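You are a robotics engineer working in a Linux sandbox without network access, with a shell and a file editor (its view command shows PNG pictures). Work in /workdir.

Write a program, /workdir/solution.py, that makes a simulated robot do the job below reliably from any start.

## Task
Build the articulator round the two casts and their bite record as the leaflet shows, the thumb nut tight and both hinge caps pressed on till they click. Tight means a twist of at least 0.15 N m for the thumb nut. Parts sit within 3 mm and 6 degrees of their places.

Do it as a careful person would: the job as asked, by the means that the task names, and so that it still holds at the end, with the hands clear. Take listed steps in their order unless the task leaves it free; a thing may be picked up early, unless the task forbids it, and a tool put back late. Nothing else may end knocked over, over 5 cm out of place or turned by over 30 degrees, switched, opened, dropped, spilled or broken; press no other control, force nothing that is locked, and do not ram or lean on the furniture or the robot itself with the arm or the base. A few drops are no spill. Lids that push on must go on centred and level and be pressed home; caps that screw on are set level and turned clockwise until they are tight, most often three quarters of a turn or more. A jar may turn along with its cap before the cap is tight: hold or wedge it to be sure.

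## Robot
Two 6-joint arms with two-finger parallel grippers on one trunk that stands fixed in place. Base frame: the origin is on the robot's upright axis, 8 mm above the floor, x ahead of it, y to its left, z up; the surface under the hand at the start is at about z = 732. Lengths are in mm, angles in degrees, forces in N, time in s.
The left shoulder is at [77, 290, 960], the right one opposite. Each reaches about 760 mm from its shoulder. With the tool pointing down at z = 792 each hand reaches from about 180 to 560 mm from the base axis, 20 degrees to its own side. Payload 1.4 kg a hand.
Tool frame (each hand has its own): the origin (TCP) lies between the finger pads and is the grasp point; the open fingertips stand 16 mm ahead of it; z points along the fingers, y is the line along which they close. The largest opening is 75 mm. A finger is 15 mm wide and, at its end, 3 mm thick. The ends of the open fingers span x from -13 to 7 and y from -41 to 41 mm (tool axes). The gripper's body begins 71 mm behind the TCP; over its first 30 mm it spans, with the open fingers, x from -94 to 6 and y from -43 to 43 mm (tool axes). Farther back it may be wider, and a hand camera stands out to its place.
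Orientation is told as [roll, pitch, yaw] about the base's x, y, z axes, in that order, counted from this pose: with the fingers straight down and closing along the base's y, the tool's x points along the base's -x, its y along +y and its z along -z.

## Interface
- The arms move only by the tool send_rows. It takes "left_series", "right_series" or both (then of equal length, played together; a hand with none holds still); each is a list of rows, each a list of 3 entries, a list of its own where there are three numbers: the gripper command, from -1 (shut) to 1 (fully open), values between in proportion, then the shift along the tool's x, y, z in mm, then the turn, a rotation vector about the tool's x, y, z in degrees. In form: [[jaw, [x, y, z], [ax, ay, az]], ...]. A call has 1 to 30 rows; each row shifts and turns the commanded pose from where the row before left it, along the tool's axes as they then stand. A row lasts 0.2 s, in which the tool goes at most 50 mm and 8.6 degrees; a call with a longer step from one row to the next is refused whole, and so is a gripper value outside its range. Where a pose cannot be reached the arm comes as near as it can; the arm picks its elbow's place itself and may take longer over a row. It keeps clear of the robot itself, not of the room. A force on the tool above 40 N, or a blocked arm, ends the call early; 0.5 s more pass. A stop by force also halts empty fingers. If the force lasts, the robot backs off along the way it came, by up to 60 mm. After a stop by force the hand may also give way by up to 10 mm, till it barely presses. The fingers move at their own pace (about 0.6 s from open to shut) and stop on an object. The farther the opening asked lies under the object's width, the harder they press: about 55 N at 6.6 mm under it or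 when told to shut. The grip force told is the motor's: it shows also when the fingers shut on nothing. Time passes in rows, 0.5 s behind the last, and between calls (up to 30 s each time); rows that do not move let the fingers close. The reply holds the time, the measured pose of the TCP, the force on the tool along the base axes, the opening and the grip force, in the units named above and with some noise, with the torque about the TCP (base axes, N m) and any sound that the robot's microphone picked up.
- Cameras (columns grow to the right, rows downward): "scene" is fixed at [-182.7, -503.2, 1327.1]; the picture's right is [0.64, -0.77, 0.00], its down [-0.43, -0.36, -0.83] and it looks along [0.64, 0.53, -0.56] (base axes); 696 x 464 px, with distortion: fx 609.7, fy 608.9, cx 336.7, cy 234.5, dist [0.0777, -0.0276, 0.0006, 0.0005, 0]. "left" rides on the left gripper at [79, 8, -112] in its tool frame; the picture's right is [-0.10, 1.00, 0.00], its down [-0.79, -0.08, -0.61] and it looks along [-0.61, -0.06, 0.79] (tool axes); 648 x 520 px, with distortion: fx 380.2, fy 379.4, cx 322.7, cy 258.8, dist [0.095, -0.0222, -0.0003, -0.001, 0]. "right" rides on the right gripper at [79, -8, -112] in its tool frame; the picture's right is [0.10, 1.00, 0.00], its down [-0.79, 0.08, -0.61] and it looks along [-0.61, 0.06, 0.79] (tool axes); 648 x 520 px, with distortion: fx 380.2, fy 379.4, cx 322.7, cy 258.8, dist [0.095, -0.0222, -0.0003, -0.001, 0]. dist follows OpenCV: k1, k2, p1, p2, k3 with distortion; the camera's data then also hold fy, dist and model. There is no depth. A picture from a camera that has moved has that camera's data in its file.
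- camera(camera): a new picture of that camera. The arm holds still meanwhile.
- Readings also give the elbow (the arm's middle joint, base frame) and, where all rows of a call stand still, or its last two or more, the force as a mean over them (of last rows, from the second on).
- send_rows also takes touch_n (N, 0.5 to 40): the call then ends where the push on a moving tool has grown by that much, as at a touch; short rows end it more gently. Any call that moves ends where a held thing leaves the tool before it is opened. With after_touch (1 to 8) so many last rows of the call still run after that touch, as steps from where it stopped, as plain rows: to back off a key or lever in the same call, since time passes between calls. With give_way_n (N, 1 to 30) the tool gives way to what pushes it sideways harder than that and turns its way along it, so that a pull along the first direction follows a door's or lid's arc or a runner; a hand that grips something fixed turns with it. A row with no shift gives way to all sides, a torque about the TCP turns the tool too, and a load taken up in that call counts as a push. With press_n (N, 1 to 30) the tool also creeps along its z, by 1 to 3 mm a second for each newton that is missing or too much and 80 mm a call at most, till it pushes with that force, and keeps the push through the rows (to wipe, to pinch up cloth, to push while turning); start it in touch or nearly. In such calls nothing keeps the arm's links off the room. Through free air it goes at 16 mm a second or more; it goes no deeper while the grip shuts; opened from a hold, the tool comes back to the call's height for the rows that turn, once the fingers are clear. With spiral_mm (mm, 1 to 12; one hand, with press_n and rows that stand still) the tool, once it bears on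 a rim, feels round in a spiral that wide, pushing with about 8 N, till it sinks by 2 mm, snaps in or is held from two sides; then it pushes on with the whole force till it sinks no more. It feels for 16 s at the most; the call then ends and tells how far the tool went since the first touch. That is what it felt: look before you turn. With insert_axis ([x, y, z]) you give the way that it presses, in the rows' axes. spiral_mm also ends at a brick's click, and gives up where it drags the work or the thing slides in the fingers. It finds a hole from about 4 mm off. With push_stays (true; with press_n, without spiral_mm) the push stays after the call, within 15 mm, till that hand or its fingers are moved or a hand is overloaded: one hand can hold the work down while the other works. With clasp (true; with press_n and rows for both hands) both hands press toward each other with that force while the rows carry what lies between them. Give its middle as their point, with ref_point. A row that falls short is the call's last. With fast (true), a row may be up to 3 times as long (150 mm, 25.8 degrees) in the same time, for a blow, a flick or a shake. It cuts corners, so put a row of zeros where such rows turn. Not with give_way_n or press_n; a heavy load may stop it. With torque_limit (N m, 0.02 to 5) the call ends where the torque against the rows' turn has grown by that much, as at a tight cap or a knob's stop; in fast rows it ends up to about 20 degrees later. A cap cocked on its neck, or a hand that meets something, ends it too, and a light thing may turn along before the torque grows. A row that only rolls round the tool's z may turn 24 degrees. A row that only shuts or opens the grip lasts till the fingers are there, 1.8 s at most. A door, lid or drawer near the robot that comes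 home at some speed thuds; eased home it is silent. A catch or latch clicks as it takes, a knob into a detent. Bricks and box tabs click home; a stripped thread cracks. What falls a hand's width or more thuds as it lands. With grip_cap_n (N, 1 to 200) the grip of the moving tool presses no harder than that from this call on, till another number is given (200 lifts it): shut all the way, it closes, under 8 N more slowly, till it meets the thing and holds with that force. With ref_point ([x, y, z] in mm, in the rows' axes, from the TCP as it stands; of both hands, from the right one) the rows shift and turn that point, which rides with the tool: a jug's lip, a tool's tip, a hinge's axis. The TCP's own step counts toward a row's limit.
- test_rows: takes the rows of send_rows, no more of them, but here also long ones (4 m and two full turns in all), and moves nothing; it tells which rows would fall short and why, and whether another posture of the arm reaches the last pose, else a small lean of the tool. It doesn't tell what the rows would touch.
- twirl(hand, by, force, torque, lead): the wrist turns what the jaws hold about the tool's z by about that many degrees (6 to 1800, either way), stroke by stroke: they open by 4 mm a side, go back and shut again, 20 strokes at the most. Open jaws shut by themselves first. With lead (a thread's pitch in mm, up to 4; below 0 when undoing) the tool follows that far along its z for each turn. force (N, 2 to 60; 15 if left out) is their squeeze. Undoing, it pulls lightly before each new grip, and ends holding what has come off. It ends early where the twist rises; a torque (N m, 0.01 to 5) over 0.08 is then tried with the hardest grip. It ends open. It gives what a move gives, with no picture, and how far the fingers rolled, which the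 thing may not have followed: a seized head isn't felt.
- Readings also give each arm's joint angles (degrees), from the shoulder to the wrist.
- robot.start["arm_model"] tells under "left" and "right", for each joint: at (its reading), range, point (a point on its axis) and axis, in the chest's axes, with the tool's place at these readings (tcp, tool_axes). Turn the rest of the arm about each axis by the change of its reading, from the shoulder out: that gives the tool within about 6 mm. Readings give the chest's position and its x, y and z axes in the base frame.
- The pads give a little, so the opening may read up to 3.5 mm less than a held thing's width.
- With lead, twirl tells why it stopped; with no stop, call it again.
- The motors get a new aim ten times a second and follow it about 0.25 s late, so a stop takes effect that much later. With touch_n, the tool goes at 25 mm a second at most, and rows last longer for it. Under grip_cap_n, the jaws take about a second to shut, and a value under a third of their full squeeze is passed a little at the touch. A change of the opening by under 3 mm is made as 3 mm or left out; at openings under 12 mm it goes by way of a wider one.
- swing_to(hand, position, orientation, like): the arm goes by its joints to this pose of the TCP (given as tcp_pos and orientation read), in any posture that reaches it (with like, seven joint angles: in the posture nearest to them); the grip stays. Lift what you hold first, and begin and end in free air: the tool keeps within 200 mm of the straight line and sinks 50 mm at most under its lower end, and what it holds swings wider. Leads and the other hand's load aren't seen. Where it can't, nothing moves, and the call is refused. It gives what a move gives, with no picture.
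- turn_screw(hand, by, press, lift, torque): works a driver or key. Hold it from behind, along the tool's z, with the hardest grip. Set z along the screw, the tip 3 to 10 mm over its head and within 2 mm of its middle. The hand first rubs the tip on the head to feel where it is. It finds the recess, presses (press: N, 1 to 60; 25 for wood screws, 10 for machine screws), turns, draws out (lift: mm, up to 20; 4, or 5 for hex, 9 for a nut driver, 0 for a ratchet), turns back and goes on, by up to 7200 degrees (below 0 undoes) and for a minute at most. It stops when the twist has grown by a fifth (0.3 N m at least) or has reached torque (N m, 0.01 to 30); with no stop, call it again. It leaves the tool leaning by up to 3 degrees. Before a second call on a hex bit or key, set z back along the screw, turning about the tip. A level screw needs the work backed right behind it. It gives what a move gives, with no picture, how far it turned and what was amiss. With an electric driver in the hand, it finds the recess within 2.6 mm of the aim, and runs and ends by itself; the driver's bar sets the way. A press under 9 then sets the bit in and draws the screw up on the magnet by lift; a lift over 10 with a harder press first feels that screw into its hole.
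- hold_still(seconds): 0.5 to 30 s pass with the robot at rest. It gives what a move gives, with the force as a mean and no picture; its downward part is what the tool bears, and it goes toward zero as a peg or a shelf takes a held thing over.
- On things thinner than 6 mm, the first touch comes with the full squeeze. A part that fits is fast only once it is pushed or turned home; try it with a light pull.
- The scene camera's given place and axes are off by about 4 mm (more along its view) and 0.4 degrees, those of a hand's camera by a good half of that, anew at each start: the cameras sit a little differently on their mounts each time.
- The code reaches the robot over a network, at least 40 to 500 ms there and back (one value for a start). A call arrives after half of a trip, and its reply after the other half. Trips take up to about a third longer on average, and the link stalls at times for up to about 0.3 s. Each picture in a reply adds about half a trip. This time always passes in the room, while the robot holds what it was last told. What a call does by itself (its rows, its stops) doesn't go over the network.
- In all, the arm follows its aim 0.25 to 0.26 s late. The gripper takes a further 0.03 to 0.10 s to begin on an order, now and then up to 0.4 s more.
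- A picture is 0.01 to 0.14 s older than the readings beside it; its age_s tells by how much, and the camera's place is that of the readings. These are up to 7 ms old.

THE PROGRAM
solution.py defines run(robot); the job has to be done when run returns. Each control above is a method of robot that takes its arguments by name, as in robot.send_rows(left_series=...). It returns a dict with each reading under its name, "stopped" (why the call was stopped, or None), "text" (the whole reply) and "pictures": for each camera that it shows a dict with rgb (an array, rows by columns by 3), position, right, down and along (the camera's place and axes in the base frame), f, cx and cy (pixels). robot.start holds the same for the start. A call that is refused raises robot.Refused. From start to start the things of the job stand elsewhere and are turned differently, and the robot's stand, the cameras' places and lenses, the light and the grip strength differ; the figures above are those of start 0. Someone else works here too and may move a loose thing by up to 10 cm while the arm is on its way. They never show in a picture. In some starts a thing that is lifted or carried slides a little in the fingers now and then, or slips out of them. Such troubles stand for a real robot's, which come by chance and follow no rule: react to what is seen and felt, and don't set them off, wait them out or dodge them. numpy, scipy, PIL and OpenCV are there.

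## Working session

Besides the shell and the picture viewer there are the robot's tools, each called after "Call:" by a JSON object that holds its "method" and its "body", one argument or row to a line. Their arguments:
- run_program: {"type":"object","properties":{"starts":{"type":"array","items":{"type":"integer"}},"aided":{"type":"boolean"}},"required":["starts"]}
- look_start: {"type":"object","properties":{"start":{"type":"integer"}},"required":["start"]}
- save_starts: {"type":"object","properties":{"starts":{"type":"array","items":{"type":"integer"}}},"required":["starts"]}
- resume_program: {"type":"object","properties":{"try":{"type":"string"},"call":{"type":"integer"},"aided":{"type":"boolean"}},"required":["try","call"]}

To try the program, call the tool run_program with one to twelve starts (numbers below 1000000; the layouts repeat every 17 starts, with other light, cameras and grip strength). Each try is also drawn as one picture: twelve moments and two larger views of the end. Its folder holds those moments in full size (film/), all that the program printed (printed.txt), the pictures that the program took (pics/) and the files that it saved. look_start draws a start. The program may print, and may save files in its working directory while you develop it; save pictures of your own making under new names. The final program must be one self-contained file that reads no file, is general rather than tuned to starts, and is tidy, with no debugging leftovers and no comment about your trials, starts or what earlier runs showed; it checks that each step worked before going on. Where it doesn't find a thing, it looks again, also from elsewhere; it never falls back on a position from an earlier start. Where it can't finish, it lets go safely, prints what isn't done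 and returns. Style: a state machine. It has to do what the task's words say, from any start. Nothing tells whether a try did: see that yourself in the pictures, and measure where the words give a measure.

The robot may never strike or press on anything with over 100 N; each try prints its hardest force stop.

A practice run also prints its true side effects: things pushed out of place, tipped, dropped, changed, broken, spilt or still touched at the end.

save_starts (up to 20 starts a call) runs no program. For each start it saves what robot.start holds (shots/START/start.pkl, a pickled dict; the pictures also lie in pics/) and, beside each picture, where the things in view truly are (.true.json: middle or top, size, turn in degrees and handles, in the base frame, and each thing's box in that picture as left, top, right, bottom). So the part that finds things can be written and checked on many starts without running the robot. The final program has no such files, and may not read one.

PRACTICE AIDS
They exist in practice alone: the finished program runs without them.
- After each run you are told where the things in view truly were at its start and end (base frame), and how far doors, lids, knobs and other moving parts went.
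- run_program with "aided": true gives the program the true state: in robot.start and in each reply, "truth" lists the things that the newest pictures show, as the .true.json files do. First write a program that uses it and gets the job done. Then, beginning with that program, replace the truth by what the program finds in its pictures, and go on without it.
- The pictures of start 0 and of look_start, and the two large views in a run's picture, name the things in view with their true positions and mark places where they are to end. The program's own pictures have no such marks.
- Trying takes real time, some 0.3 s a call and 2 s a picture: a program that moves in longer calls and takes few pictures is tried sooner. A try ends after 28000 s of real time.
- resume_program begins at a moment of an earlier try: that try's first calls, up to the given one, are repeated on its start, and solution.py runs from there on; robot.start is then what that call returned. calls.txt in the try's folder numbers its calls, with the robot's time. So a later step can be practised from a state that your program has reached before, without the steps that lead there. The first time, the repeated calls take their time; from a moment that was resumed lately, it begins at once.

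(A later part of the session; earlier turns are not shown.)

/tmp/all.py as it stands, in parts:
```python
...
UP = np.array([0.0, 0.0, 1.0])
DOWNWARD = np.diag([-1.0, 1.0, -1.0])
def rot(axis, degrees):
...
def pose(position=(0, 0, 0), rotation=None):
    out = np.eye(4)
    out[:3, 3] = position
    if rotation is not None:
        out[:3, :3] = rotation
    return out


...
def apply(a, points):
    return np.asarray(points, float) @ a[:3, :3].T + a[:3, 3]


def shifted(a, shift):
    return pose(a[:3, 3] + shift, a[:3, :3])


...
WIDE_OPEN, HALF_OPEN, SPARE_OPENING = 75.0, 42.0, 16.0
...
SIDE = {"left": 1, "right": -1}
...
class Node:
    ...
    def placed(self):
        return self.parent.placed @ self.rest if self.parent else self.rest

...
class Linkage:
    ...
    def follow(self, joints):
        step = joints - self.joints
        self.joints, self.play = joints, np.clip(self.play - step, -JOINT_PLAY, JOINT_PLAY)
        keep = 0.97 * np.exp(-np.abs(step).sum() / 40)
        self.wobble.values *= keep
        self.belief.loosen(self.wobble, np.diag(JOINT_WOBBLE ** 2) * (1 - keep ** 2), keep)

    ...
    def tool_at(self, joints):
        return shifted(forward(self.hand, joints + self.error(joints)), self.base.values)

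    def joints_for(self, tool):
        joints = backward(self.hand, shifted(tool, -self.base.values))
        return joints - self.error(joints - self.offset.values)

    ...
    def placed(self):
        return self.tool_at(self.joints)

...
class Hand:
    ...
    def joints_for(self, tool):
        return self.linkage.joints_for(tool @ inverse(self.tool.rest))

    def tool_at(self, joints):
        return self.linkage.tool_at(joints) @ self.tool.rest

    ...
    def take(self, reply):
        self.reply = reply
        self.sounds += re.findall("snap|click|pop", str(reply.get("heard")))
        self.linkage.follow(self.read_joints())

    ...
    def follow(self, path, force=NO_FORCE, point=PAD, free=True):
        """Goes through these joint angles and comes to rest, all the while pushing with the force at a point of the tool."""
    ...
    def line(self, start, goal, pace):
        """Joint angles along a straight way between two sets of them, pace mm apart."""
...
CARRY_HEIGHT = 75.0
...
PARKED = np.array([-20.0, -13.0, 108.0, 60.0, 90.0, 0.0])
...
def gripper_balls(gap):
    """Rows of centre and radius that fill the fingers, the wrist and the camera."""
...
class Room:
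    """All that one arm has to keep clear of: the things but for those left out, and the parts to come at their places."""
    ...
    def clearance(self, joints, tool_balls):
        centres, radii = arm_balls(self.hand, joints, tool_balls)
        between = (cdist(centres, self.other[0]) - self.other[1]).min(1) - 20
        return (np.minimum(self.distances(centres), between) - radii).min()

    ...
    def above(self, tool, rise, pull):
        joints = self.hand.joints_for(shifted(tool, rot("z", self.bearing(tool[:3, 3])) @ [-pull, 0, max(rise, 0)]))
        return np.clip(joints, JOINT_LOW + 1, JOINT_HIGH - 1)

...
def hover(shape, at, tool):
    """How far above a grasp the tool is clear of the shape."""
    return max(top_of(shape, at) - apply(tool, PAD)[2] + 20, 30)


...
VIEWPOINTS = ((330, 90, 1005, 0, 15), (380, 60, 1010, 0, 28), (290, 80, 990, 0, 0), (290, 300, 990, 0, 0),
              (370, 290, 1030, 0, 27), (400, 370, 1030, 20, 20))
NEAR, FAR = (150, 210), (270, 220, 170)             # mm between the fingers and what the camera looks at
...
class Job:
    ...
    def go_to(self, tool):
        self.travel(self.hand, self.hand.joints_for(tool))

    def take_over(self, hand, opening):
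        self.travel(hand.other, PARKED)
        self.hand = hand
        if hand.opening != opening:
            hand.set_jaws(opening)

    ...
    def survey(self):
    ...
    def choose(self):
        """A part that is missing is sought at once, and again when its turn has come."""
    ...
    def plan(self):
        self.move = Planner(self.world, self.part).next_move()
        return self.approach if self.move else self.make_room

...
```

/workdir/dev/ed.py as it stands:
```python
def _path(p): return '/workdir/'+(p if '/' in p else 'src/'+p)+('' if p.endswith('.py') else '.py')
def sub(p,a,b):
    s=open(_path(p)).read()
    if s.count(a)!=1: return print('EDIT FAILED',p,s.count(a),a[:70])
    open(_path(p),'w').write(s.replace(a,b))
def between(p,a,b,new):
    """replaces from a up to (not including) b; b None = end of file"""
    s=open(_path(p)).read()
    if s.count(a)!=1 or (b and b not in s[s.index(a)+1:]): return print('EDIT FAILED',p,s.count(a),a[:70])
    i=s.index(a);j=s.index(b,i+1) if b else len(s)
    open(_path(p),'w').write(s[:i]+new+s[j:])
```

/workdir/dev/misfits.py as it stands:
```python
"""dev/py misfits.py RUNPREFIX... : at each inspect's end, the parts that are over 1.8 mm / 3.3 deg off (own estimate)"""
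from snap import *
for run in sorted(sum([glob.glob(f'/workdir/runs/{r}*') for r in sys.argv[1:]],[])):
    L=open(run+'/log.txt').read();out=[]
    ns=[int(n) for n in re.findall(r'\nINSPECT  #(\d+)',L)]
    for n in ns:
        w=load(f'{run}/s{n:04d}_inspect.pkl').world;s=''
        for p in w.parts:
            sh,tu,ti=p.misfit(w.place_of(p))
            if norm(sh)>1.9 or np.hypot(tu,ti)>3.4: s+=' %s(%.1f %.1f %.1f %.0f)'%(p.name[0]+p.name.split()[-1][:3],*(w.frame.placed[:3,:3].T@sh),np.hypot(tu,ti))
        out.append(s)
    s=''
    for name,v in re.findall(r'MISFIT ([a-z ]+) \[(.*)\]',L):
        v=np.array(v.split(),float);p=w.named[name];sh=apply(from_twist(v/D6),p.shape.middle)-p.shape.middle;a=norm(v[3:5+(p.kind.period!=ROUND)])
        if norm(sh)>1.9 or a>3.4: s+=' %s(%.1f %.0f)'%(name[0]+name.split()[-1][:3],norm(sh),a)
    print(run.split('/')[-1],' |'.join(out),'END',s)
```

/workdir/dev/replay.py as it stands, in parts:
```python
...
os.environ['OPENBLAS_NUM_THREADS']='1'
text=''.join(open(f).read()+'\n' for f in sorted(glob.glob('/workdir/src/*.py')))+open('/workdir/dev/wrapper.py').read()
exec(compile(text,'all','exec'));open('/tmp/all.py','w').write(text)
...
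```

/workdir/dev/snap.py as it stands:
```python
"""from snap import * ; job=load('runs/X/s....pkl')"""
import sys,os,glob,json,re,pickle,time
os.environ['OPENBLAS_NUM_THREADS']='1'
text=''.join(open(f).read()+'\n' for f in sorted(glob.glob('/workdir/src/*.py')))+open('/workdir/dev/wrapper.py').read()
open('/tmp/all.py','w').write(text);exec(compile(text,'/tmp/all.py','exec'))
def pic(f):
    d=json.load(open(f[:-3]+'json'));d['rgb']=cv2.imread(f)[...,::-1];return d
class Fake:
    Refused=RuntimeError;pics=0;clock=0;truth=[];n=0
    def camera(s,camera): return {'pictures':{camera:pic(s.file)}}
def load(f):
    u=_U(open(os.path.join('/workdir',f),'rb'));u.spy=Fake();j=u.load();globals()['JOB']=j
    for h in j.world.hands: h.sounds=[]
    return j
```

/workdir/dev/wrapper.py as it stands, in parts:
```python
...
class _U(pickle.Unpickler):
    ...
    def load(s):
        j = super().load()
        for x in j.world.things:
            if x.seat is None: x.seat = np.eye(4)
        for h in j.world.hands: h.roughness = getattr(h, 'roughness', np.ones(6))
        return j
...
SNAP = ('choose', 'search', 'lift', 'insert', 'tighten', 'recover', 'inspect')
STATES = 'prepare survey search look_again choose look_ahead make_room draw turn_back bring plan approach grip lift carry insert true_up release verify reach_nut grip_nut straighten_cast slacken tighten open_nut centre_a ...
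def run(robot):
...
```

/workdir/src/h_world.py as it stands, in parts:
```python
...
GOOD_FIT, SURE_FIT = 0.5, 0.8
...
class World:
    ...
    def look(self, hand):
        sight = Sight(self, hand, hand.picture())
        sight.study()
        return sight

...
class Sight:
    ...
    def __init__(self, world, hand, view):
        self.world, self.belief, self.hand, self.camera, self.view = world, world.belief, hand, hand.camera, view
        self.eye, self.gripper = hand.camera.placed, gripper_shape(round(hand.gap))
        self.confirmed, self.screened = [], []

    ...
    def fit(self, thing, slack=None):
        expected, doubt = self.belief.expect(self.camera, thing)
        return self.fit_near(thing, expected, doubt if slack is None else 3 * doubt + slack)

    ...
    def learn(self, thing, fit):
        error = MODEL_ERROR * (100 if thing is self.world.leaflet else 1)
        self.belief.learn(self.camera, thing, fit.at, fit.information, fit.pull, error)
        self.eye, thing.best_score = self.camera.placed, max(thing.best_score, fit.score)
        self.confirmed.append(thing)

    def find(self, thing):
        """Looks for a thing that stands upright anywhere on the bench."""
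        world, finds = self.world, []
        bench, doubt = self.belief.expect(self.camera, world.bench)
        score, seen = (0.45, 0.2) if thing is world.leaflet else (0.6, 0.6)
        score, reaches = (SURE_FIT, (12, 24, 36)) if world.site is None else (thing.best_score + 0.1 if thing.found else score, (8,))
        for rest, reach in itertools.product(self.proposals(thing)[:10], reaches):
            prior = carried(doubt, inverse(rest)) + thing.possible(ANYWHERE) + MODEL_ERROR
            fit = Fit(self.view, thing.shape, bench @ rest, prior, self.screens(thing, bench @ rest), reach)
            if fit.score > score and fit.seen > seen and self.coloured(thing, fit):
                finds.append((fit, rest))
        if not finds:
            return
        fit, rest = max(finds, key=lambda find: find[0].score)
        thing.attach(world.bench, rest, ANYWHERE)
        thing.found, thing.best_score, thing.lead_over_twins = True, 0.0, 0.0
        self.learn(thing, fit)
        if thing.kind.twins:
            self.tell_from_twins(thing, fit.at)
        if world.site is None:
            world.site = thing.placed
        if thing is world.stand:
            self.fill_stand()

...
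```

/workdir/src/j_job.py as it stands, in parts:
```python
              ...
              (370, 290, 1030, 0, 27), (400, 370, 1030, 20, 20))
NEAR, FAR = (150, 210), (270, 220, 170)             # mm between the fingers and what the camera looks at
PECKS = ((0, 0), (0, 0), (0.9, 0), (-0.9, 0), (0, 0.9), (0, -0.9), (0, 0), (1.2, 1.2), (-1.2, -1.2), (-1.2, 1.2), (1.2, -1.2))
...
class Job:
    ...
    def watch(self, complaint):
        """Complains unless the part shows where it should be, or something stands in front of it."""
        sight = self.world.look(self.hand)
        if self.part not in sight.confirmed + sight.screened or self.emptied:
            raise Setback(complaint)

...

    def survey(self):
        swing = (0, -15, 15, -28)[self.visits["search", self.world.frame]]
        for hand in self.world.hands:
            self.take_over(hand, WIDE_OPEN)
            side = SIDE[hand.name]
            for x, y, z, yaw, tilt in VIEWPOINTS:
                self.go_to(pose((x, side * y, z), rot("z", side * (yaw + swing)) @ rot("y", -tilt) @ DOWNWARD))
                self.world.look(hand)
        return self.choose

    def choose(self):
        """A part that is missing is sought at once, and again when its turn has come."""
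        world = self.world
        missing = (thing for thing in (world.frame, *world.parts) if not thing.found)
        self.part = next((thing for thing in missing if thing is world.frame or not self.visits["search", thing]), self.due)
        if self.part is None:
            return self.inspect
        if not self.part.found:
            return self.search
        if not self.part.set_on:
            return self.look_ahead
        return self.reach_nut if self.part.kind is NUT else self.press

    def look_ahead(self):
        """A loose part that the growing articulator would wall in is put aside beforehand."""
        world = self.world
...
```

```bash
cd /workdir && cat > /tmp/e1.py <<'E'
from ed import *
sub('h_world',"self.confirmed, self.screened = [], []","self.confirmed, self.screened = {}, []")
sub('h_world',"self.confirmed.append(thing)","self.confirmed[thing] = fit.score")
sub('j_job',"if self.part not in sight.confirmed + sight.screened or","if self.part not in (*sight.confirmed, *sight.screened) or")
between('j_job',"    def survey(self):","    def choose(self):",'''    def survey(self):
        """Both hands look over the bench; only a good fit of the frame shows that a hand's errors have been learnt."""
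        world, tried, best = self.world, self.visits["survey", None], collections.Counter()
        for hand in world.hands:
            self.take_over(hand, WIDE_OPEN)
            side = SIDE[hand.name]
            for x, y, z, yaw, tilt in VIEWPOINTS:
                self.go_to(pose((x, side * y, z), rot("z", side * (yaw + SWINGS[tried % len(SWINGS)])) @ rot("y", -tilt) @ DOWNWARD))
                best[hand] = max(best[hand], world.look(hand).confirmed.get(world.frame, 0))
        if min(best.values()) < SURE_FIT and tried < len(SWINGS):
            return self.start_afresh
        if world.site is None:
            print("the frame is nowhere to be seen")
            return self.finish
        world.site = world.frame.placed
        return self.choose

    def start_afresh(self):
        self.world = World(self.robot)
        self.hand, reply = self.world.left, self.robot.hold_still(seconds=0.5)
        for hand in self.world.hands:
            hand.take(reply)
        return self.prepare

''')
sub('j_job',"""        if world.site is None:
            return self.prepare if self.visits["search", sought] < 4 else self.finish
""","")
sub('j_job',"NEAR, FAR = (150","SWINGS = (-28, 0, -15, 15)                          # degrees by which the viewpoints are turned, survey by survey\nNEAR, FAR = (150")
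sub('j_job','''            for x, y, z, yaw, tilt in VIEWPOINTS:
                self.go_to(pose((x, side * y, z), rot("z", side * (yaw + SWINGS[tried % len(SWINGS)])) @ rot("y", -tilt) @ DOWNWARD))''',
'''            for x, y, z, yaw, tilt in VIEWPOINTS:
                self.go_to(pose((x, side * y, z), rot("z", side * (yaw + swing)) @ rot("y", -tilt) @ DOWNWARD))''')
sub('j_job','''        world, tried, best = self.world, self.visits["survey", None], collections.Counter()
''','''        world, tried, best = self.world, self.visits["survey", None], collections.Counter()
        swing = SWINGS[(tried - 1) % len(SWINGS)]
''')
sub('j_job',"SWINGS = (-28, 0, -15, 15)","SWINGS = (0, -15, 15, -28)")
sub('dev/wrapper',"            if x.seat is None: x.seat = np.eye(4)","            x.best_score = getattr(x, 'best_score', 1.0)")
sub('dev/wrapper',"STATES = 'prepare survey","STATES = 'prepare start_afresh survey")
E
dev/py /tmp/e1.py; grep -n "confirmed" src/*.py | cut -c1-160; (dev/py b3.py 1 0/2 > /tmp/a.txt 2>&1 & dev/py b3.py 1 1/2 > /tmp/b.txt 2>&1; wait); sort /tmp/a.txt /tmp/b.txt | tr -d "'," | sed -E 's/weak \[[^]]*\] //; s/\+?aflet [0-9/]+ ?//g' | cut -c1-200
```

```text
src/h_world.py:177:        self.confirmed, self.screened = {}, []
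src/h_world.py:262:        self.confirmed[thing] = fit.score
src/h_world.py:340:        """The posts and the pin stand in the stand's holes; each is confirmed before it is gripped."""
src/j_job.py:139:        if self.part not in (*sight.confirmed, *sight.screened) or self.emptied:
src/j_job.py:268:                best[hand] = max(best[hand], world.look(hand).confirmed.get(world.frame, 0))
src/j_job.py:427:        if part in self.world.look(self.hand).confirmed and (self.move.stopover or self.accept()):
src/j_job.py:430:        if not sum(part in sight.confirmed for sight in itertools.islice(self.look_round(part.middle), 2)):
src/j_job.py:589:            if not any(sought in sight.confirmed for sight in self.look_round(sought.middle)):
025_start1 [96 98 96 89 92] [93 88 84 91 99] bad [] END [right cap] [5 -16 0] 10s
025_start12 [93 92 93 88 92] [94 97 93] bad [] END [] [0 3 -5] 12s
025_start13 [93 94 92 88 95] [91 90 90 97] bad [] END [] [-2 11 -4] 9s
025_start14 [94 98 93 83 92] [91 92 85 97] bad [] END [] [3 3 0] 10s
025_start15 [96 91 96 92 95] [92 96 89 97] bad [] END [] [-12 0 -2] 10s
025_start2 [88 97 88 94 99] [88 90 85 90 99] bad [] END [right cap] [-18 -2 -3] 11s
025_start3 [90 95 91 86 90] [89 90 85 80 94] bad [] END [] [-4 31 -5] 15s
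025_start4 [93 95 93 87 96] [94 97 91 98] bad [] END [] [5 4 -3] 12s
025_start5 [93 96 93 93 96] [93 89 85 91 99] bad [] END [] [-6 9 -1] 10s
026_start1 [97 96 96 94 94] [94 86 85 92 97] bad [] END [] [6 -17 -1] 11s
026_start13 [93 95 92 91 96] [92 91 89 96] bad [] END [] [-2 11 -4] 13s
026_start16 [93 95 92 93 91 95] [87 86 85 86 98] bad [] END [leaflet] [-2 -2 -3] 12s
026_start2 [86 95 89 94 99] [87 90 87 90 99] bad [] END [] [-18 -2 -4] 12s
028_start20 [93 94 95 90 89] [85 83 76 87 92] bad [] END [] [-11 -4 -2] 12s
028_start24 [94 98 93 91 97] [90 85 84 93 99] bad [] END [] [-1 3 -2] 13s
028_start26 [95 99 93 89 97] [96 98 95 99] bad [] END [] [-11 1 -1] 11s
028_start28 [96 95 91 91 93] [96 96 94] bad [] END [] [-8 5 -1] 13s
029_start18 [95 97 94 91 97] [94 90 90 91 99] bad [] END [] [8 -19 -2] 11s
029_start21 [96 95 94 91 97] [92 95 86 97] bad [] END [] [3 -6 -2] 12s
029_start23 [87 94 89 95 99] [88 95 89 92 99] bad [] END [] [-4 -7 -1] 12s
029_start27 [96 95 94 91 96] [92 96 89 98] bad [] END [] [1 -1 -3] 14s
029_start29 [95 91 89 89 92 98] [95 97 92] bad [] END [] [1 5 0] 14s
030_start14 [94 97 92 82 91] [95 89 86 98] bad [] END [] [4 3 -1] 11s
030_start16 [93 94 93 94 89 93] [87 87 90 88 98] bad [+table 70/65 table 56/100 ] END [leaflet] [-6 -1 -3] 13s
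030_start19 [90 96 86 68 80] [83 95 89 90 98] bad [] END [] [-16 0 -3] 13s
030_start22 [92 98 91 77 89] [85 76 74 89 92] bad [] END [] [-8 9 -3] 11s
030_start25 [93 97 94 93 94] [93 87 90 91 99] bad [] END [] [8 -1 -3] 10s
030_start28 [95 95 90 90 94] [96 97 93] bad [] END [] [-15 9 -2] 11s
030_start30 [92 95 92 88 96] [88 91 84 93] bad [] END [] [-9 17 -5] 12s
030_start5 [92 97 93 93 97] [92 86 85 93 99] bad [] END [] [-4 5 -2] 11s
031_start33 [95 94 95 96 92 96] [90 88 94 86 90] bad [] END [leaflet] [-5 -10 -2] 11s
031_start34 [91 97 89 89 96] [94 97 91 98] bad [] END [] [-1 18 -4] 13s
031_start35 [90 97 90 87 96] [90 84 81 87 98] bad [] END [] [1 -5 -2] 14s
031_start37 [95 95 95 85 87] [89 85 75 83 94] bad [] END [] [-8 -1 -3] 11s
031_start38 [95 96 93 91 96] [95 95 93 98] bad [] END [] [6 4 0] 10s
031_start40 [87 94 84 85 98] [93 96 90 91 98] bad [] END [] [-10 -6 -3] 12s
031_start41 [95 97 93 94 97] [95 93 92 93 99] bad [] END [] [2 -6 0] 9s
031_start43 [95 99 93 89 96] [96 99 95 98] bad [] END [] [-9 0 -2] 10s
031_start44 [93 88 91 87 94] [93 96 91 98] bad [] END [] [2 -5 -2] 10s
031_start46 [87 82 83 87 90 97] [95 90 93] bad [] END [] [-3 6 -5] 11s
037_start32 [94 88 92 90 94] [94 97 92 98] bad [] END [] [-10 0 -1] 7s
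037_start36 [87 95 84 87 89] [90 93 93 96 99] bad [] END [] [-15 1 -2] 11s
037_start39 [95 96 95 92 96] [91 88 83 90 99] bad [] END [] [-3 6 3] 11s
037_start42 [92 97 93 93 95] [93 94 94 87 99] bad [] END [] [0 0 -6] 9s
037_start45 [96 96 87 93 99] [96 86 95] bad [] END [] [-8 6 0] 9s
037_start47 [91 94 89 88 95] [89 90 87 96] bad [] END [] [-9 12 -4] 11s
037_start48 [92 99 92 92 99] [92 94 85 98] bad [] END [] [-8 10 0] 10s
037_start50 [95 96 94 95 92 99] [93 91 89 90 97] bad [+table 65/70 table 65/100 ] END [leaflet] [-4 -9 -2] 10s
```

```bash
cd /workdir; cat src/i_planner.py
```

```text
# ---------------------------------------------------------------------------
# Choosing grasps and ways that are within reach and clear of everything
# ---------------------------------------------------------------------------

TILTS = [quarter + tilt for quarter in (-180, -90, 0, 90) for tilt in (0, 12, 24, 36, 44, 49, 54, 66, 78)]
CARRY_HEIGHT = 75.0
STOPOVER_COST = 4.0
STROKE_STEP = 8.0
PARKED = np.array([-20.0, -13.0, 108.0, 60.0, 90.0, 0.0])


def block(*spans):
    return halfspaces(list(itertools.product(*spans)))


TRUNK = [block((-200, 168), (-470, 470), (820, 905)), block((-200, 50), (-50, 50), (0, 1800))]
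BENCH = block((-200, 1500), (-1500, 1500), (-100, 0))
SURROUNDINGS = [block((-400, 500), (-1200, -495), (-100, 185)), block((50, 500), (-1200, -570), (0, 420)),
                block((345, 600), (-1200, 1200), (0, 1200)), block((-200, 500), (462, 1200), (0, 70))]
WRIST_BALLS = np.array([(x, y, -88, 20) for x in (-78, -55, -32, -10) for y in (-34, -11, 11, 34)]
                       + [(-44, 0, z, 38) for z in (-120, -145, -170)]
                       + [(x, 0, -132 + 0.2 * x, 12) for x in (5, 25, 45, 62)] + [(84, 0, -119, 23)], float)


@functools.lru_cache(maxsize=None)
def gripper_balls(gap):
    """Rows of centre and radius that fill the fingers, the wrist and the camera."""
    balls, sections = [], np.array(FINGER_SECTIONS[::-1], float)
    for z in (14, 9, 3, -4, -12, -21, -32, -45, -60):
        back, inner, outer = (np.interp(z, sections[:, 0], column) for column in sections.T[1:])
        radius = (outer - inner) / 2
        for x in np.linspace(back + radius, 6.2 - radius, int((6.2 - back) / (5 + radius)) + 2):
            balls += [(x, side * (gap / 2 + inner + radius), z, radius) for side in (1, -1)]
    return np.vstack([balls, WRIST_BALLS])


def arm_balls(hand, joints, tool_balls):
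    points = chain(hand.name, joints)[0]
    links = np.vstack([np.linspace(points[2], points[3], 7), points[3:5].mean(0)])
    return (np.vstack([apply(hand.tool_at(joints), tool_balls[:, :3]), links]),
            np.r_[tool_balls[:, 3], np.full(len(links), 45.0)])


class Room:
    """All that one arm has to keep clear of: the things but for those left out, and the parts to come at their places."""

    def __init__(self, world, hand, left_out=(), to_come=(), other_joints=PARKED):
        self.hand, self.bench = hand, world.bench.placed[2, 3]
        self.things = [planes for part in to_come for planes in screens_of(part.shape, world.place_of(part))]
        for thing in world.things:
            if thing.found and thing not in left_out:
                margin = [0, 0, 0, 8 * (thing is world.leaflet)]
                self.things += [planes - margin for planes in screens_of(thing.shape, thing.placed)]
        solids = self.things + TRUNK + [BENCH @ inverse(world.bench.placed)]
        if world.site is not None:
            solids += [planes @ inverse(world.site) for planes in SURROUNDINGS]
        self.planes, self.firsts = np.vstack(solids), np.cumsum([0] + [len(planes) for planes in solids[:-1]])
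        self.other = arm_balls(hand.other, other_joints, WRIST_BALLS)

    def distances(self, points):
        return np.maximum.reduceat(self.planes[:, :3] @ points.T + self.planes[:, 3:], self.firsts).min(0)

    def clearance(self, joints, tool_balls):
        centres, radii = arm_balls(self.hand, joints, tool_balls)
        between = (cdist(centres, self.other[0]) - self.other[1]).min(1) - 20
        return (np.minimum(self.distances(centres), between) - radii).min()

    def way(self, goal, held=None):
        """Legs of joint angles from here to the goal: up, across and down."""
        hand, balls = self.hand, gripper_balls(round(self.hand.gap))
        if held:
            balls = np.vstack([balls, np.c_[apply(held.rest, held.shape.skin), np.full(len(held.shape.skin), 2.0)]])
        ends = [hand.tool_at(joints) for joints in (hand.joints, goal)]
        heights = [(apply(end, balls[:, :3])[:, 2] - balls[:, 3]).min() - self.bench for end in ends]
        wanted = [min(self.clearance(hand.joints, balls) - 2, 8), 18, min(self.clearance(goal, balls) - 2, 8)]
        direct = hand.line(hand.joints, goal, 15)
        if len(direct) < 6 and min(self.clearance(joints, balls) for joints in direct) > min(wanted):
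            return [direct]
        best = -np.inf, None
        for level, pull in itertools.product(CARRY_HEIGHT + np.arange(0, 160, 25), (0, 60, 130)):
            stops = [hand.joints, *(self.above(end, level - height, pull) for end, height in zip(ends, heights)), goal]
            legs = [hand.line(a, b, pace) for a, b, pace in zip(stops, stops[1:], (15, 22, 15))]
            short = min(min(self.clearance(joints, balls) for joints in leg) - need for leg, need in zip(legs, wanted))
            if short > best[0]:
                best = short, [leg for leg, start in zip(legs, stops) if np.abs(leg[-1] - start).max() > 0.5]
            if short > 0:
                break
        if best[0] < -8:
            raise Setback("there is no clear way")
        return best[1]

    def above(self, tool, rise, pull):
        joints = self.hand.joints_for(shifted(tool, rot("z", self.bearing(tool[:3, 3])) @ [-pull, 0, max(rise, 0)]))
        return np.clip(joints, JOINT_LOW + 1, JOINT_HIGH - 1)

    def bearing(self, point):
        x, y, _ = point - SHOULDER * [1, SIDE[self.hand.name], 1]
        return np.degrees(np.arctan2(y, x))

    def vantages(self, point, distances):
        """Poses of the tool from which its camera has a good view of the point."""
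        for side in (-1, 1):
            for swing, tilt, away in itertools.product((25, 55, 70), (32, 20, 5, -10, 42), distances):
                attitude = rot("z", self.bearing(point) + side * swing) @ rot("y", -tilt) @ DOWNWARD
                tool = pose(point, attitude) @ pose((0.35 * away - 36, 0, -away))
                if self.strain(tool, 0) < 3 and self.clearance(self.hand.joints_for(tool), gripper_balls(WIDE_OPEN)) > 20:
                    yield tool
                    break

    def strain(self, tool, rise):
        """How awkward it is for the arm to go straight up and down between the tool's pose and the rise above it."""
        cost = 0.0
        for lift in (0, rise):
            joints = self.hand.joints_for(shifted(tool, lift * UP))
            if leeway(joints) < 2:
                return np.inf
            cost += (max(0, 10 - leeway(joints)) / 8) ** 2 + (max(0, 60 - joints[2]) / 18) ** 2
            cost += (joints[5] / 130) ** 2 + ((joints[4] - 90) / 50) ** 2
        return cost

    def crowding(self, tool, rise, opening, watched):
        """How near the arm comes to other things there, and whether they hide the watched point."""
        balls = gripper_balls(opening).copy()
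        balls[:, 3] += np.clip(0.12 * (9 - balls[:, 2]), 0, 5)
        clear = min(self.clearance(self.hand.joints_for(shifted(tool, lift * UP)), balls) for lift in (4, rise / 2, rise))
        eye = apply(tool, self.hand.camera.rest[:3, 3]) + rise / 2 * UP
        if clear < 0.5:
            return np.inf
        return (max(0, 6 - clear) / 2) ** 2 + 0.7 * hidden(self.things, eye, watched[None])[0]

    def cost(self, tool, rise, opening):
        strain = self.strain(tool, rise)
        return strain if strain == np.inf else strain + self.crowding(tool, rise, opening, apply(tool, PAD))


@dataclass
class Move:
    """One carry of a part; pick and place are the tool's poses in the part's axes."""
    cost: float
    hand: Hand
    grip: Grip
    tilt: float
    pick: np.ndarray
    place: np.ndarray
    stopover: tuple = None      # what it is put on and where, if that is not yet its seat
    origin: tuple = None        # what it was taken from, and where


@dataclass
class Touch:
    """The shut fingers' tips bear on a spot of the part, counted from its middle, and may draw it along by a shift."""
    cost: float
    hand: Hand
    attitude: np.ndarray
    spot: np.ndarray
    shift: np.ndarray


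@dataclass
class Stroke:
    """A grasp of the nut, counted from its middle, that the hand can turn from the yaw first down to the yaw last."""
    hand: Hand
    grasp: np.ndarray
    opening: float
    first: float
    last: float
    turned: float = 0.0

    @property
    def halfway(self):
        return (self.first + self.last) / 2

    @property
    def yaw(self):
        return self.halfway + wrap(yaw_of(self.hand.tool.placed @ inverse(self.grasp)) - self.halfway)

    @property
    def middle(self):
        return (self.hand.tool.placed @ inverse(self.grasp))[:3, 3]

    def tool(self, middle, yaw):
        return pose(middle, rot("z", yaw)) @ self.grasp

    def arc(self, middle, yaw, pace=STROKE_STEP):
        """Joint angles that turn the hand to a yaw, while it soon gets to the given middle."""
        yaw = min(yaw, self.first + 2)
        shares = np.linspace(0, 1, max(int(abs(yaw - self.yaw) / pace) + 2, 4))[1:]
        soon = np.minimum(shares * max(abs(yaw - self.yaw) / 60, 1), 1)
        return [self.hand.joints_for(self.tool(self.middle + near * (middle - self.middle), self.yaw + share * (yaw - self.yaw)))
                for share, near in zip(shares, soon)]

    def drawn_arc(self, place):
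        """The rest of the stroke, degree by degree, drawing the nut toward its place."""
        draw = np.clip(2 * (place[:3, 3] - self.middle), -3, 3) * [1, 1, 0]
        return self.arc(self.middle + draw - 0.5 * UP, self.last, 1.0)


def top_of(shape, at):
    return apply(at, np.vstack(shape.corners))[:, 2].max()


def hover(shape, at, tool):
    """How far above a grasp the tool is clear of the shape."""
    return max(top_of(shape, at) - apply(tool, PAD)[2] + 20, 30)


@functools.lru_cache(maxsize=None)
def grasp_of(grip, tilt):
    """The tool's pose in the part's axes, with the fingers leaning away from the camera by the tilt."""
    cosine, sine = np.cos(np.radians(tilt)), np.sin(np.radians(tilt))
    above_level = grip.low + 5.5 * abs(cosine) + 6 * abs(sine) - grip.level
    pad = upright(grip.x, 0, grip.level + np.clip(2 * cosine, -1, 1) * above_level, grip.yaw)
    return pad @ pose(rotation=rot("y", -tilt) @ DOWNWARD) @ pose(-PAD)


def slant(tool):
    """The cost of a grasp that is not straight from above, with the fingers side by side."""
    lean, heel = 180 - tilt_of(tool), np.degrees(np.arcsin(min(abs(tool[2, 1]), 1)))
    return (lean / 50) ** 2 + (heel / 15) ** 2 if lean < 60 and heel < 30 else np.inf


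def fingertip(attitude):
    """The lowest point of the shut fingers, in the tool's axes."""
    return np.r_[np.tanh(-8 * attitude[2, :2]) * [5.5, 2.8], 15.5]


def touching(attitude, point):
    return pose(point, attitude) @ pose(-fingertip(attitude))


def cheapest(holds):
    return min((cost for cost, _ in holds.values()), default=np.inf)


class Planner:
    def __init__(self, world, part, left_out=(), to_come=()):
        self.world, self.part = world, part
        self.rooms = [Room(world, hand, [part, *left_out], to_come) for hand in world.hands]

    def holds(self, at, mouth=0.0):
        """For each hand, grip and tilt that will do for the part at that pose: the cost and the grasp."""
        part, table, watched = self.part, {}, apply(at, self.part.shape.middle)
        turns = part.turns(np.degrees(np.arctan2(at[2, 1], at[2, 0])) if part.kind.period == ROUND else 0)
        for grip, tilt in itertools.product(part.kind.grips, TILTS):
            tools = [tool for tool in at @ turns @ grasp_of(grip, tilt) if tool[2, 2] < 0 and slant(tool) < np.inf]
            for room in self.rooms if tools else ():
                rise, key, best = max(hover(part.shape, at, tools[0]), mouth + 15), (room.hand, grip, tilt), np.inf
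                strains = [room.strain(tool, rise) + slant(tool) + grip.cost / 2 + part.mishaps[key] for tool in tools]
                for i in np.argsort(strains):
                    if strains[i] >= best:
                        break
                    cost = strains[i] + room.crowding(tools[i], rise, grip.opening, watched)
                    if cost < best:
                        best, table[key] = cost, (cost, inverse(at) @ tools[i])
        return table

    def picks(self):
        return self.holds(self.part.placed)

    def next_move(self, picks=None):
        """The first move of the cheapest way to the seat. Given picks of its own, the part only goes aside."""
        def best_move(holds, onward):
            moves = [Move(cost + onward[key][0], *key, grasp, *onward[key][1:])
                     for key, (cost, grasp) in holds.items() if key in onward]
            return min(moves, key=lambda move: move.cost, default=None)

        def cheaper(*moves):
            return min(filter(None, moves), key=lambda move: move.cost, default=None)

        to_seat, to_stopover, stops = self.holds(self.world.seat_of(self.part), self.part.kind.mouth), {}, []
        move = None if picks else best_move(self.picks, to_seat)
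        picks = picks or self.picks
        for tried, stopovers in enumerate(self.stopovers(self.stances) if picks else ()):
            if move and move.cost < STOPOVER_COST + 2 + 5 * tried:
                break
            stops += [(stop, self.holds(stop[0].placed @ stop[1], 20)) for stop in stopovers]
            for stop, holds in stops * 4:
                wobble = (apply(stop[1], self.part.shape.middle)[2] / 25) ** 2 * (stop[0] is self.world.bench)
                then = cheaper(best_move(holds, to_seat), best_move(holds, to_stopover))
                for key, (cost, grasp) in holds.items() if then else ():
                    cost += STOPOVER_COST + wobble + then.cost
                    if cost < to_stopover.get(key, [np.inf])[0]:
                        to_stopover[key] = cost, grasp, stop
            move = cheaper(move, best_move(picks, to_stopover))
        return move

    def resting_place(self, move):
        """Where the held part can be put down as it now lies in the fingers: best where it came from."""
        part, room = self.part, self.rooms[self.world.hands.index(move.hand)]
        as_held = [part.shape.lying(part.placed[:3, :3])]
        for parent, rest in itertools.chain([move.origin], *self.stopovers(self.stances), *self.stopovers(as_held)):
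            if room.cost(parent.placed @ rest @ inverse(part.rest), 20, move.grip.opening) < 12:
                return parent, rest
        return move.origin

    @property
    def stances(self):
        """A part is put down no farther from upright than it lies; only the pin, which would not stand, is laid down."""
        low, high = (45, 135) if self.part.kind is PIN else (0, tilt_of(self.part.placed) + 45)
        return [stance for stance in self.part.kind.stances if low <= tilt_of(stance) < high]

    def stopovers(self, stances):
        """For one free spot after the other, the ways in which the part can be put down there."""
        world, part = self.world, self.part
        for other in world.parts:
            if other.kind is part.kind is POST and other is not part and other.parent is not world.frame:
                yield [(world.frame, other.seat)]
        reach = max(norm(apply(stance, part.shape.skin)[:, :2]).max() for stance in stances)
        grid = np.array(list(itertools.product(np.arange(-170 + reach, 150, 20), np.arange(-420, 421, 20), [8])))
        spots = apply(world.site, grid)
        free = outside(self.rooms[0].things, spots) - reach
        far = norm(spots[:, :2] - [400, 0]) + 0.6 * norm(spots - part.middle) - 3 * np.minimum(free, 25 + 50 * (len(stances) > 1))
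        far[free < 12] = np.inf
        for _ in range(5):
            if far.min() < np.inf:
                spot = spots[np.argmin(far)]
                far[norm(spots - spot) < 80] = np.inf
                yield [(world.bench, upright(*apply(inverse(world.bench.placed), spot)[:2], 0, yaw) @ stance)
                       for stance in stances for yaw in part.kind.yaws(stance, 30)]

    def drag(self):
        """The easiest way to draw the part to where it can be gripped, once it has slid off what it leans on."""
        part, lying, drags = self.part, self.world.laid_down(self.part), []
        skin, lengths = apply(lying, part.shape.skin), np.arange(0, 121, 10)
        for heading in range(0, 360, 20):
            way = rot("z", heading)[:, 0]
            overlaps = [(outside(self.rooms[0].things, skin + length * way) < 1).sum() for length in lengths]
            for length, overlap in zip(lengths[1:], overlaps[1:]):
                if overlap > 1.3 * overlaps[0] or not self.world.on_bench(part.middle + 2 * length * way):
                    break
                if length % 40 == 0 and not overlap and cheapest(self.holds(shifted(lying, (length - 10) * way))) < 12:
                    drags += self.touches(length * way)
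                    break
        return min(drags, key=lambda drag: drag.cost, default=None)

    def touches(self, shift):
        part = self.part
        column = np.arange(0, 60, 0.25)[:, None] * UP - 3 * unit(shift)
        spot = column[np.flatnonzero(outside(screens_of(part.shape, part.placed), part.middle + column) < 0.1).max(initial=0)]
        for room, swing, lean, roll in itertools.product(self.rooms, range(-50, 51, 25), (10, 22, 32, 40, 48, 55), range(-90, 91, 30)):
            attitude = rot("z", room.bearing(part.middle) + swing) @ rot("y", -lean) @ rot("z", roll) @ DOWNWARD
            cost = norm(shift) / 20 + (lean / 50) ** 2 + abs(attitude[2, 1])
            for share in (0, 1, 0.5):
                if cost < np.inf:
                    cost += room.cost(touching(attitude, part.middle + spot + share * shift), 16, 0) / 2
            if cost < np.inf:
                yield Touch(cost, room.hand, attitude, spot, shift)

    def stroke(self):
        """The longest clockwise turn that a hand can give the part where it is."""
        part, best = self.part, (1.0, None)
        grip = part.kind.grips[0]
        for room, tilt in itertools.product(self.rooms, (15, 8, 24, 36)):
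            stroke = None
            for yaw in np.arange(176, -180, -STROKE_STEP):
                if stroke is None:
                    grasp, worth = pose(-part.shape.middle) @ grasp_of(grip, tilt), -abs(tilt - 15) / 5
                    stroke = Stroke(room.hand, grasp, grip.opening, yaw, yaw)
                tool = stroke.tool(part.middle, yaw)
                cost = room.strain(tool, 3)
                if cost > 5 or room.crowding(tool, 10, stroke.opening, part.middle) > 6:
                    stroke = None
                    continue
                worth += 1 - cost / 8
                if worth > best[0]:
                    best = worth, replace(stroke, last=yaw)
        if best[1] is None:
            raise Setback("neither hand can turn it")
        return best[1]
```

```bash
cd /workdir && grep -n -B14 -A22 "no clear way" runs/037_start45/log.txt | cut -c1-150 | sed -E 's/ err .*//'
```

```text
467-RELEASE right post #266 t=587 cpu=47
468-    jaws #267 (34.0,) 33.50 0.1 F [-1.5  0.8 -0.7]
469-    follow #268 r 9 [474. 124. 881.] q [ 50.  61.  41.  49. 120.  45.]
470-VERIFY right post #268 t=594 cpu=47
471-  look #269 p65 r 0.6s llea 89/53, ucas 92/41, lpos 79/26, rpos 85/64, lcap 99/72
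472-      surprise right post [-0.54 -0.23  0.39  0.12 -0.5  -0.2 ]
473-    seat error [ 0.77  0.14  0.9  -0.08 -0.62 -0.03]
474-CHOOSE right post #269 t=594 cpu=47
475-LOOK_AHEAD arm #269 t=594 cpu=47
476-PLAN arm #269 t=594 cpu=48
477-    arm left Grip(width=26, level=6, low=2.5, x=19, yaw=0.0, cost=0.0) tilt 49 cost 5.3 
478-APPROACH arm #269 t=594 cpu=48
479-    follow #270 r 26 [ 309. -393. 1023.] q [-20. -14. 108.  60.  90.   0.]
480-    jaws #271 (42.0,) 41.50 0.1 F [ 0.6 -0.3  0.5]
481:  SETBACK Setback('there is no clear way')
482-RECOVER arm #271 t=604 cpu=49
483-    follow #272 l 6 [ 308.  391. 1044.] q [-20. -12. 100.  66.  90.   0.]
484-LOOK_AGAIN arm #272 t=608 cpu=49
485-    jaws #273 (75.0,) 74.50 0.1 F [-1.9 -0.2 -1.4]
486-    follow #274 l 26 [ 332. -129.  854.] q [ 55.  39.  82.  28.  71. -29.]
487-  look #275 p66 l 0.5s ssta 99/26, aarm 74/100
488-      surprise arm [-4.72 -4.65  1.36 -0.29  0.68 -0.04]
489-CHOOSE arm #275 t=616 cpu=49
490-LOOK_AHEAD arm #275 t=616 cpu=49
491-PLAN arm #275 t=616 cpu=50
492-    arm right Grip(width=26, level=6, low=2.5, x=19, yaw=0.0, cost=0.0) tilt 0 cost 5.7 stopover
493-APPROACH arm #275 t=616 cpu=50
494-    follow #276 l 25 [ 308.  392. 1013.] q [-20. -13. 108.  60.  90.   0.]
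495-    jaws #277 (42.0,) 41.50 0.0 F [-2.   0.6 -1.8]
496-    follow #278 r 9 [ 354. -228.  950.] q [ 9. 17. 92. 71. 87. 17.]
497-    follow #279 r 12 [ 356. -228.  780.] q [  9.  32. 112.  36.  88.  17.]
498-  look #280 p67 r 0.2s ssta 98/35, aarm 89/67
499-      surprise arm [-1.55  2.03 -0.42  0.08  0.06 -0.13]
500-GRIP arm #280 t=634 cpu=51
501-    creep #281 [-3.8  2.7 -4.2 -0.   0.5 -0.1] -> [-0.2 -0.2  0.1  0.1 -0.4  0. ] dq [ 0.6   0.88 -0.03  0.08  0.03  0.64] F [-2.2 -1.   0.8]
502-    follow #282 r 4 [ 355. -225.  753.] q [ 10.  36. 113.  32.  88.  18.]
503-  look #283 p68 r 0.1s ssta 92/21, aarm 92/62
```

```bash
cd /workdir && cat > dev/t1.py <<'E'
from snap import *
j=load('runs/037_start45/s0269_choose.pkl');w=j.world;j.part=w.named['arm'];j.plan();m=j.move;p=j.part
print(m.hand.name,m.tilt,m.cost)
w.right.linkage.follow(PARKED);h=w.left;h.reply=dict(h.reply,left_finger_gap=42.)
tool=shifted(p.placed@m.pick,hover(p.shape,p.placed,p.placed@m.pick)*UP);goal=h.joints_for(tool);print(goal,tool[:3,3])
r=Room(w,h,[None],other_joints=PARKED);balls=gripper_balls(42)
ends=[h.tool_at(q) for q in (h.joints,goal)]
heights=[(apply(e,balls[:,:3])[:,2]-balls[:,3]).min()-r.bench for e in ends];print(heights,r.clearance(goal,balls))
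for level,pull in itertools.product(CARRY_HEIGHT+np.arange(0,160,50),(0,60,130)):
    stops=[h.joints,*(r.above(e,level-hh,pull) for e,hh in zip(ends,heights)),goal]
    legs=[h.line(a,b,pc) for a,b,pc in zip(stops,stops[1:],(15,22,15))]
    print(level,pull,[round(min(r.clearance(q,balls) for q in l)) for l in legs], h.tool_at(min(legs[1],key=lambda q:r.clearance(q,balls)))[:3,3])
E
dev/py t1.py; dev/py misfits.py 037; python3 dev/truth.py end runs/037_start39 runs/037_start48
```

```text
left 49 5.279985675398749
[ 69.74  70.96  44.98  35.38 130.13  54.58] [ 345.54 -225.2   777.56]
[np.float64(266.94151875750015), np.float64(32.44377368862092)] 10.11583138668442
75.0 0 [122, 5, 10] [333.43 -19.7  885.01]
75.0 60 [78, -28, -15] [303.83 -51.34 858.25]
75.0 130 [47, -58, -35] [272.5  -50.7  839.48]
125.0 0 [122, 5, 10] [338.01 -97.62 900.04]
125.0 60 [78, -23, -15] [ 312.33 -130.5   879.45]
125.0 130 [47, -43, -48] [ 283.4  -110.91  870.07]
175.0 0 [122, -2, -1] [ 330.4  -145.79  866.98]
175.0 60 [78, 7, -13] [ 316.83 -172.41  920.09]
175.0 130 [47, 7, -33] [ 283.4  -110.91  920.08]
225.0 0 [122, -2, -4] [ 328.02 -175.83  898.83]
225.0 60 [78, 31, -8] [ 314.49 -150.62  970.97]
225.0 130 [47, 32, -25] [ 283.4  -110.91  970.09]
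037_start32  END 
037_start36  END  brec(316.9 150) ucas(204.3 6) lpos(332.5 1) rpos(323.3 0) aarm(224.6 3) tnut(195.8 0) lcap(378.1 0) rcap(402.0 0) ipin(379.7 2)
037_start39  lpos(-0.3 -0.1 -0.1 4) END 
037_start42  END 
037_start45  END 
037_start47  END 
037_start48  END 
037_start50  END 
037_start39 tab 0,-1,0 | pla 0,1,0 y-1 | low 0,1,0 | rec -2,0,0 | upp -2,0,0 y-1 | Lpos -1,1,0 | Rpos 0,1,0 y1 | arm -1,0,0 | nut -1,0,0 | Lcap -1,1,0 | Rcap 0,1,0 | pin -1,-1,-1 t1
037_start48 tab 1,-1,0 | pla 0,-1,0 y-1 | low 0,0,0 y-3 | rec 0,0,0 y-4 | upp 1,-1,0 y-3 | Lpos 0,-1,0 | Rpos 0,-1,0 | arm 0,-1,0 | nut 1,-1,0 | Lcap 0,-1,0 | Rcap 0,-1,0 | pin 1,-1,0 t1
```

```bash
cd /workdir && cat dev/truth.py; python3 dev/truth.py end runs/03[017]_start* | grep -v start36 | cut -d'|' -f1,3,4,5,8,9,12 | sed 's/ tab[^|]*|//'
```

```text
"""python3 dev/truth.py run [from [to]] : true poses of parts on the frame (frame axes, minus nominal), printed when they change; 'end' = last only"""
import pickle,sys,numpy as np
NOM={'incisal table':(-62.5,0,7),'mounting plate':(9,0,6),'yellow lower cast':(8.5,0,29),'bite record':(6,0,50),'green upper cast':(8.5,0,82),'fork post':(66,55,51),'articulator arm':(-1,0,94),'thumb nut':(9,0,107),'hinge cap':(66,55,109),'incisal pin':(-62.5,0,69)}
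def states(run):
    calls=pickle.load(open(f'/workdir/runs/{run}/calls.pkl','rb'));fr=None;st={}
    first=int(open(f'/workdir/runs/{run}/log.txt').readline().split('#')[1].split()[0])
    for i,(n,k,r) in enumerate(calls):
        if n!='camera' or 'truth' not in r: continue
        for t in r['truth']:
            if t['name']=='articulator frame': fr=t
        if not fr: continue
        a=np.radians(fr['yaw']+90);R=np.array([[np.cos(a),np.sin(a),0],[-np.sin(a),np.cos(a),0],[0,0,1]])
        for t in r['truth']:
            if t['name'] not in NOM: continue
            p=R@(np.array(t['centre'])-fr['centre']);nom=np.array(NOM[t['name']],float);name=t['name'].split()[-1][:3] if 'cast' not in t['name'] else t['name'].split()[1][:3]
            if nom[1]: name=('L' if p[1]>0 else 'R')+name;nom[1]*=np.sign(p[1])
            per=180 if name[-3:] in('pos','pla') else 360
            if np.linalg.norm(p-nom)<14: st[name]=(*np.round(p-nom).astype(int).tolist(),0 if name[-3:] in('tab','nut','cap','pin') else int((t['yaw']-fr['yaw']+per/2)%per-per/2),int(t['tilt']))
        st['frame']=(*[int(v) for v in fr['centre']],int(fr['yaw']),0)
        yield first+i+1,dict(st)
fmt=lambda k,v:'%s %d,%d,%d%s%s'%(k,*v[:3],' y%d'%v[3] if v[3] else '',' t%d'%v[4] if v[4] else '')
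if __name__=='__main__':
    if sys.argv[1]=='end':
        for run in sys.argv[2:]:
            run=run.rstrip('/').split('/')[-1];n,st=list(states(run))[-1];print(run,' | '.join(fmt(k,v) for k,v in st.items() if k!='frame'))
    else:
        a,b=(list(map(int,sys.argv[2:]))+[9999])[:2] if len(sys.argv)>2 else (0,9999);old={}
        for n,st in states(sys.argv[1]):
            if not a<=n<=b: continue
            ch=[fmt(k,v) for k,v in st.items() if old.get(k)!=v];old=st
            if ch: print(n,' | '.join(ch))
030_start14 low 1,-1,0 y-3 | rec 0,0,0 y-3 | upp -1,0,0 y-1 | arm -1,0,0 | nut 0,0,0 | pin 0,-1,-1
030_start16 low 0,-1,-1 y-1 | rec -1,1,0 y-1 | upp 0,1,-1 | arm 1,1,0 | nut 0,1,0 
030_start19 low -1,1,0 y-2 | rec 0,0,0 y-1 | upp 1,0,0 | arm 0,0,0 | nut 0,0,0 | pin 0,0,-1
030_start22 low 0,1,0 y-2 | rec -1,1,0 y-2 | upp -1,1,0 y-1 | arm -1,1,0 | nut -2,1,0 | pin -1,0,-1 t2
030_start25 low -1,1,0 y-2 | rec 0,0,0 y-1 | upp -1,1,0 y-1 | arm 0,1,0 | nut -1,1,0 | pin 0,1,0 t1
030_start28 low 0,1,0 y-2 | rec 0,0,0 y-1 | upp -1,0,0 y1 | arm -1,1,0 | nut -1,0,0 | pin -1,0,-1
030_start30 low 0,0,0 y-1 | rec -2,-1,0 y-1 | upp -2,-1,0 | arm 0,0,0 | nut -1,-1,0 | pin 0,-1,-1
030_start5 low 0,0,-1 y-3 | rec 0,1,0 y-3 | upp -1,0,-1 y1 | arm -1,1,0 | nut -1,0,0 | pin -1,0,-1
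031_start33 low 0,0,0 y-1 | rec -2,0,0 y-1 | upp -2,1,0 y1 | arm -1,0,0 y1 | nut -2,1,0 | pin -1,-1,-1
031_start34 low 0,0,0 y-2 | rec 0,1,0 y-2 | upp 0,1,0 y-1 | arm 0,1,0 | nut 0,1,0 | pin 0,1,0
031_start35 low 0,0,0 y-1 | rec -1,0,0 y-1 | upp -2,0,0 y-1 | arm -1,1,0 | nut -2,0,0 | pin 0,0,-1 t1
031_start37 low 0,0,-1 y-1 | rec -1,0,0 | upp 0,1,-1 y1 | arm 1,1,0 | nut 0,1,0 | pin 1,1,-1 t2
031_start38 low 1,-1,0 y-1 | rec 0,-1,0 | upp -1,0,0 y1 | arm 0,1,0 | nut -1,0,0 | pin -1,0,-1
031_start40 low 0,0,0 y-2 | rec -1,1,0 y-3 | upp -2,1,0 y-1 | arm 0,1,0 | nut -1,1,0 | pin 0,2,-1
031_start41 low 1,1,0 | rec -1,3,0 y1 | upp -1,2,0 y2 | arm -1,1,0 y1 | nut -1,1,0 | pin -2,0,0 t1
031_start43 low -1,0,0 y-2 | rec -1,1,0 y-2 | upp -2,0,0 | arm -1,0,0 | nut -2,0,0 | pin -1,0,-1
031_start44 low 0,-1,0 y1 | rec 0,-2,0 | upp 0,-1,0 y-1 | arm 1,-1,0 | nut 1,-1,0 | pin 0,0,-1 t1
031_start46 low 0,0,0 y-1 | rec 0,0,0 y-1 | upp 0,0,0 y1 | arm 0,0,0 | nut 0,-1,0 | pin 0,1,-1 t1
037_start32 low -1,1,0 y-2 | rec 0,-1,0 y-1 | upp 1,0,0 y-1 | arm 0,0,0 | nut 1,0,0 | pin 1,0,-1
037_start39 low 0,1,0 | rec -2,0,0 | upp -2,0,0 y-1 | arm -1,0,0 | nut -1,0,0 | pin -1,-1,-1 t1
037_start42 low 0,1,0 y-2 | rec 0,-1,0 y-1 | upp 0,0,0 | arm 0,0,0 | nut -1,0,0 | pin 1,0,0
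037_start45 low 0,0,0 y-1 | rec 0,0,0 y-1 | upp -1,0,0 | arm 1,1,0 | nut 0,0,0 | pin 1,1,-1
037_start47 low 0,0,0 y-2 | rec 0,0,0 y-2 | upp 0,-1,0 | arm -1,-1,0 y1 | nut 0,0,0 | pin 0,-2,-1
037_start48 low 0,0,0 y-3 | rec 0,0,0 y-4 | upp 1,-1,0 y-3 | arm 0,-1,0 | nut 1,-1,0 | pin 1,-1,0 t1
037_start50 low 0,0,0 y-2 | rec 0,0,0 y1 | upp -1,-1,0 | arm 0,0,0 | nut 0,-1,0 | pin 1,0,-1 t1
```

Call:
{"method": "save_starts", "body": {
  "starts": [1000,1001,1002,1003,1004,1005,1006,1007,1008,1009,1010,1011,1012,1013,1014,1015,1016,1017,1018,1019]
}}

```text
shots/1000: start.pkl, pics/000_scene.true.json, pics/000_right.true.json, pics/000_left.true.json
shots/1001: start.pkl, pics/000_scene.true.json, pics/000_right.true.json, pics/000_left.true.json
shots/1002: start.pkl, pics/000_scene.true.json, pics/000_right.true.json, pics/000_left.true.json
shots/1003: start.pkl, pics/000_scene.true.json, pics/000_right.true.json, pics/000_left.true.json
shots/1004: start.pkl, pics/000_scene.true.json, pics/000_right.true.json, pics/000_left.true.json
shots/1005: start.pkl, pics/000_scene.true.json, pics/000_right.true.json, pics/000_left.true.json
shots/1006: start.pkl, pics/000_scene.true.json, pics/000_right.true.json, pics/000_left.true.json
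shots/1007: start.pkl, pics/000_scene.true.json, pics/000_right.true.json, pics/000_left.true.json
shots/1008: start.pkl, pics/000_scene.true.json, pics/000_right.true.json, pics/000_left.true.json
shots/1009: start.pkl, pics/000_scene.true.json, pics/000_right.true.json, pics/000_left.true.json
shots/1010: start.pkl, pics/000_scene.true.json, pics/000_right.true.json, pics/000_left.true.json
shots/1011: start.pkl, pics/000_scene.true.json, pics/000_right.true.json, pics/000_left.true.json
shots/1012: start.pkl, pics/000_scene.true.json, pics/000_right.true.json, pics/000_left.true.json
shots/1013: start.pkl, pics/000_scene.true.json, pics/000_right.true.json, pics/000_left.true.json
shots/1014: start.pkl, pics/000_scene.true.json, pics/000_right.true.json, pics/000_left.true.json
shots/1015: start.pkl, pics/000_scene.true.json, pics/000_right.true.json, pics/000_left.true.json
shots/1016: start.pkl, pics/000_scene.true.json, pics/000_right.true.json, pics/000_left.true.json
shots/1017: start.pkl, pics/000_scene.true.json, pics/000_right.true.json, pics/000_left.true.json
shots/1018: start.pkl, pics/000_scene.true.json, pics/000_right.true.json, pics/000_left.true.json
shots/1019: start.pkl, pics/000_scene.true.json, pics/000_right.true.json, pics/000_left.true.json
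```

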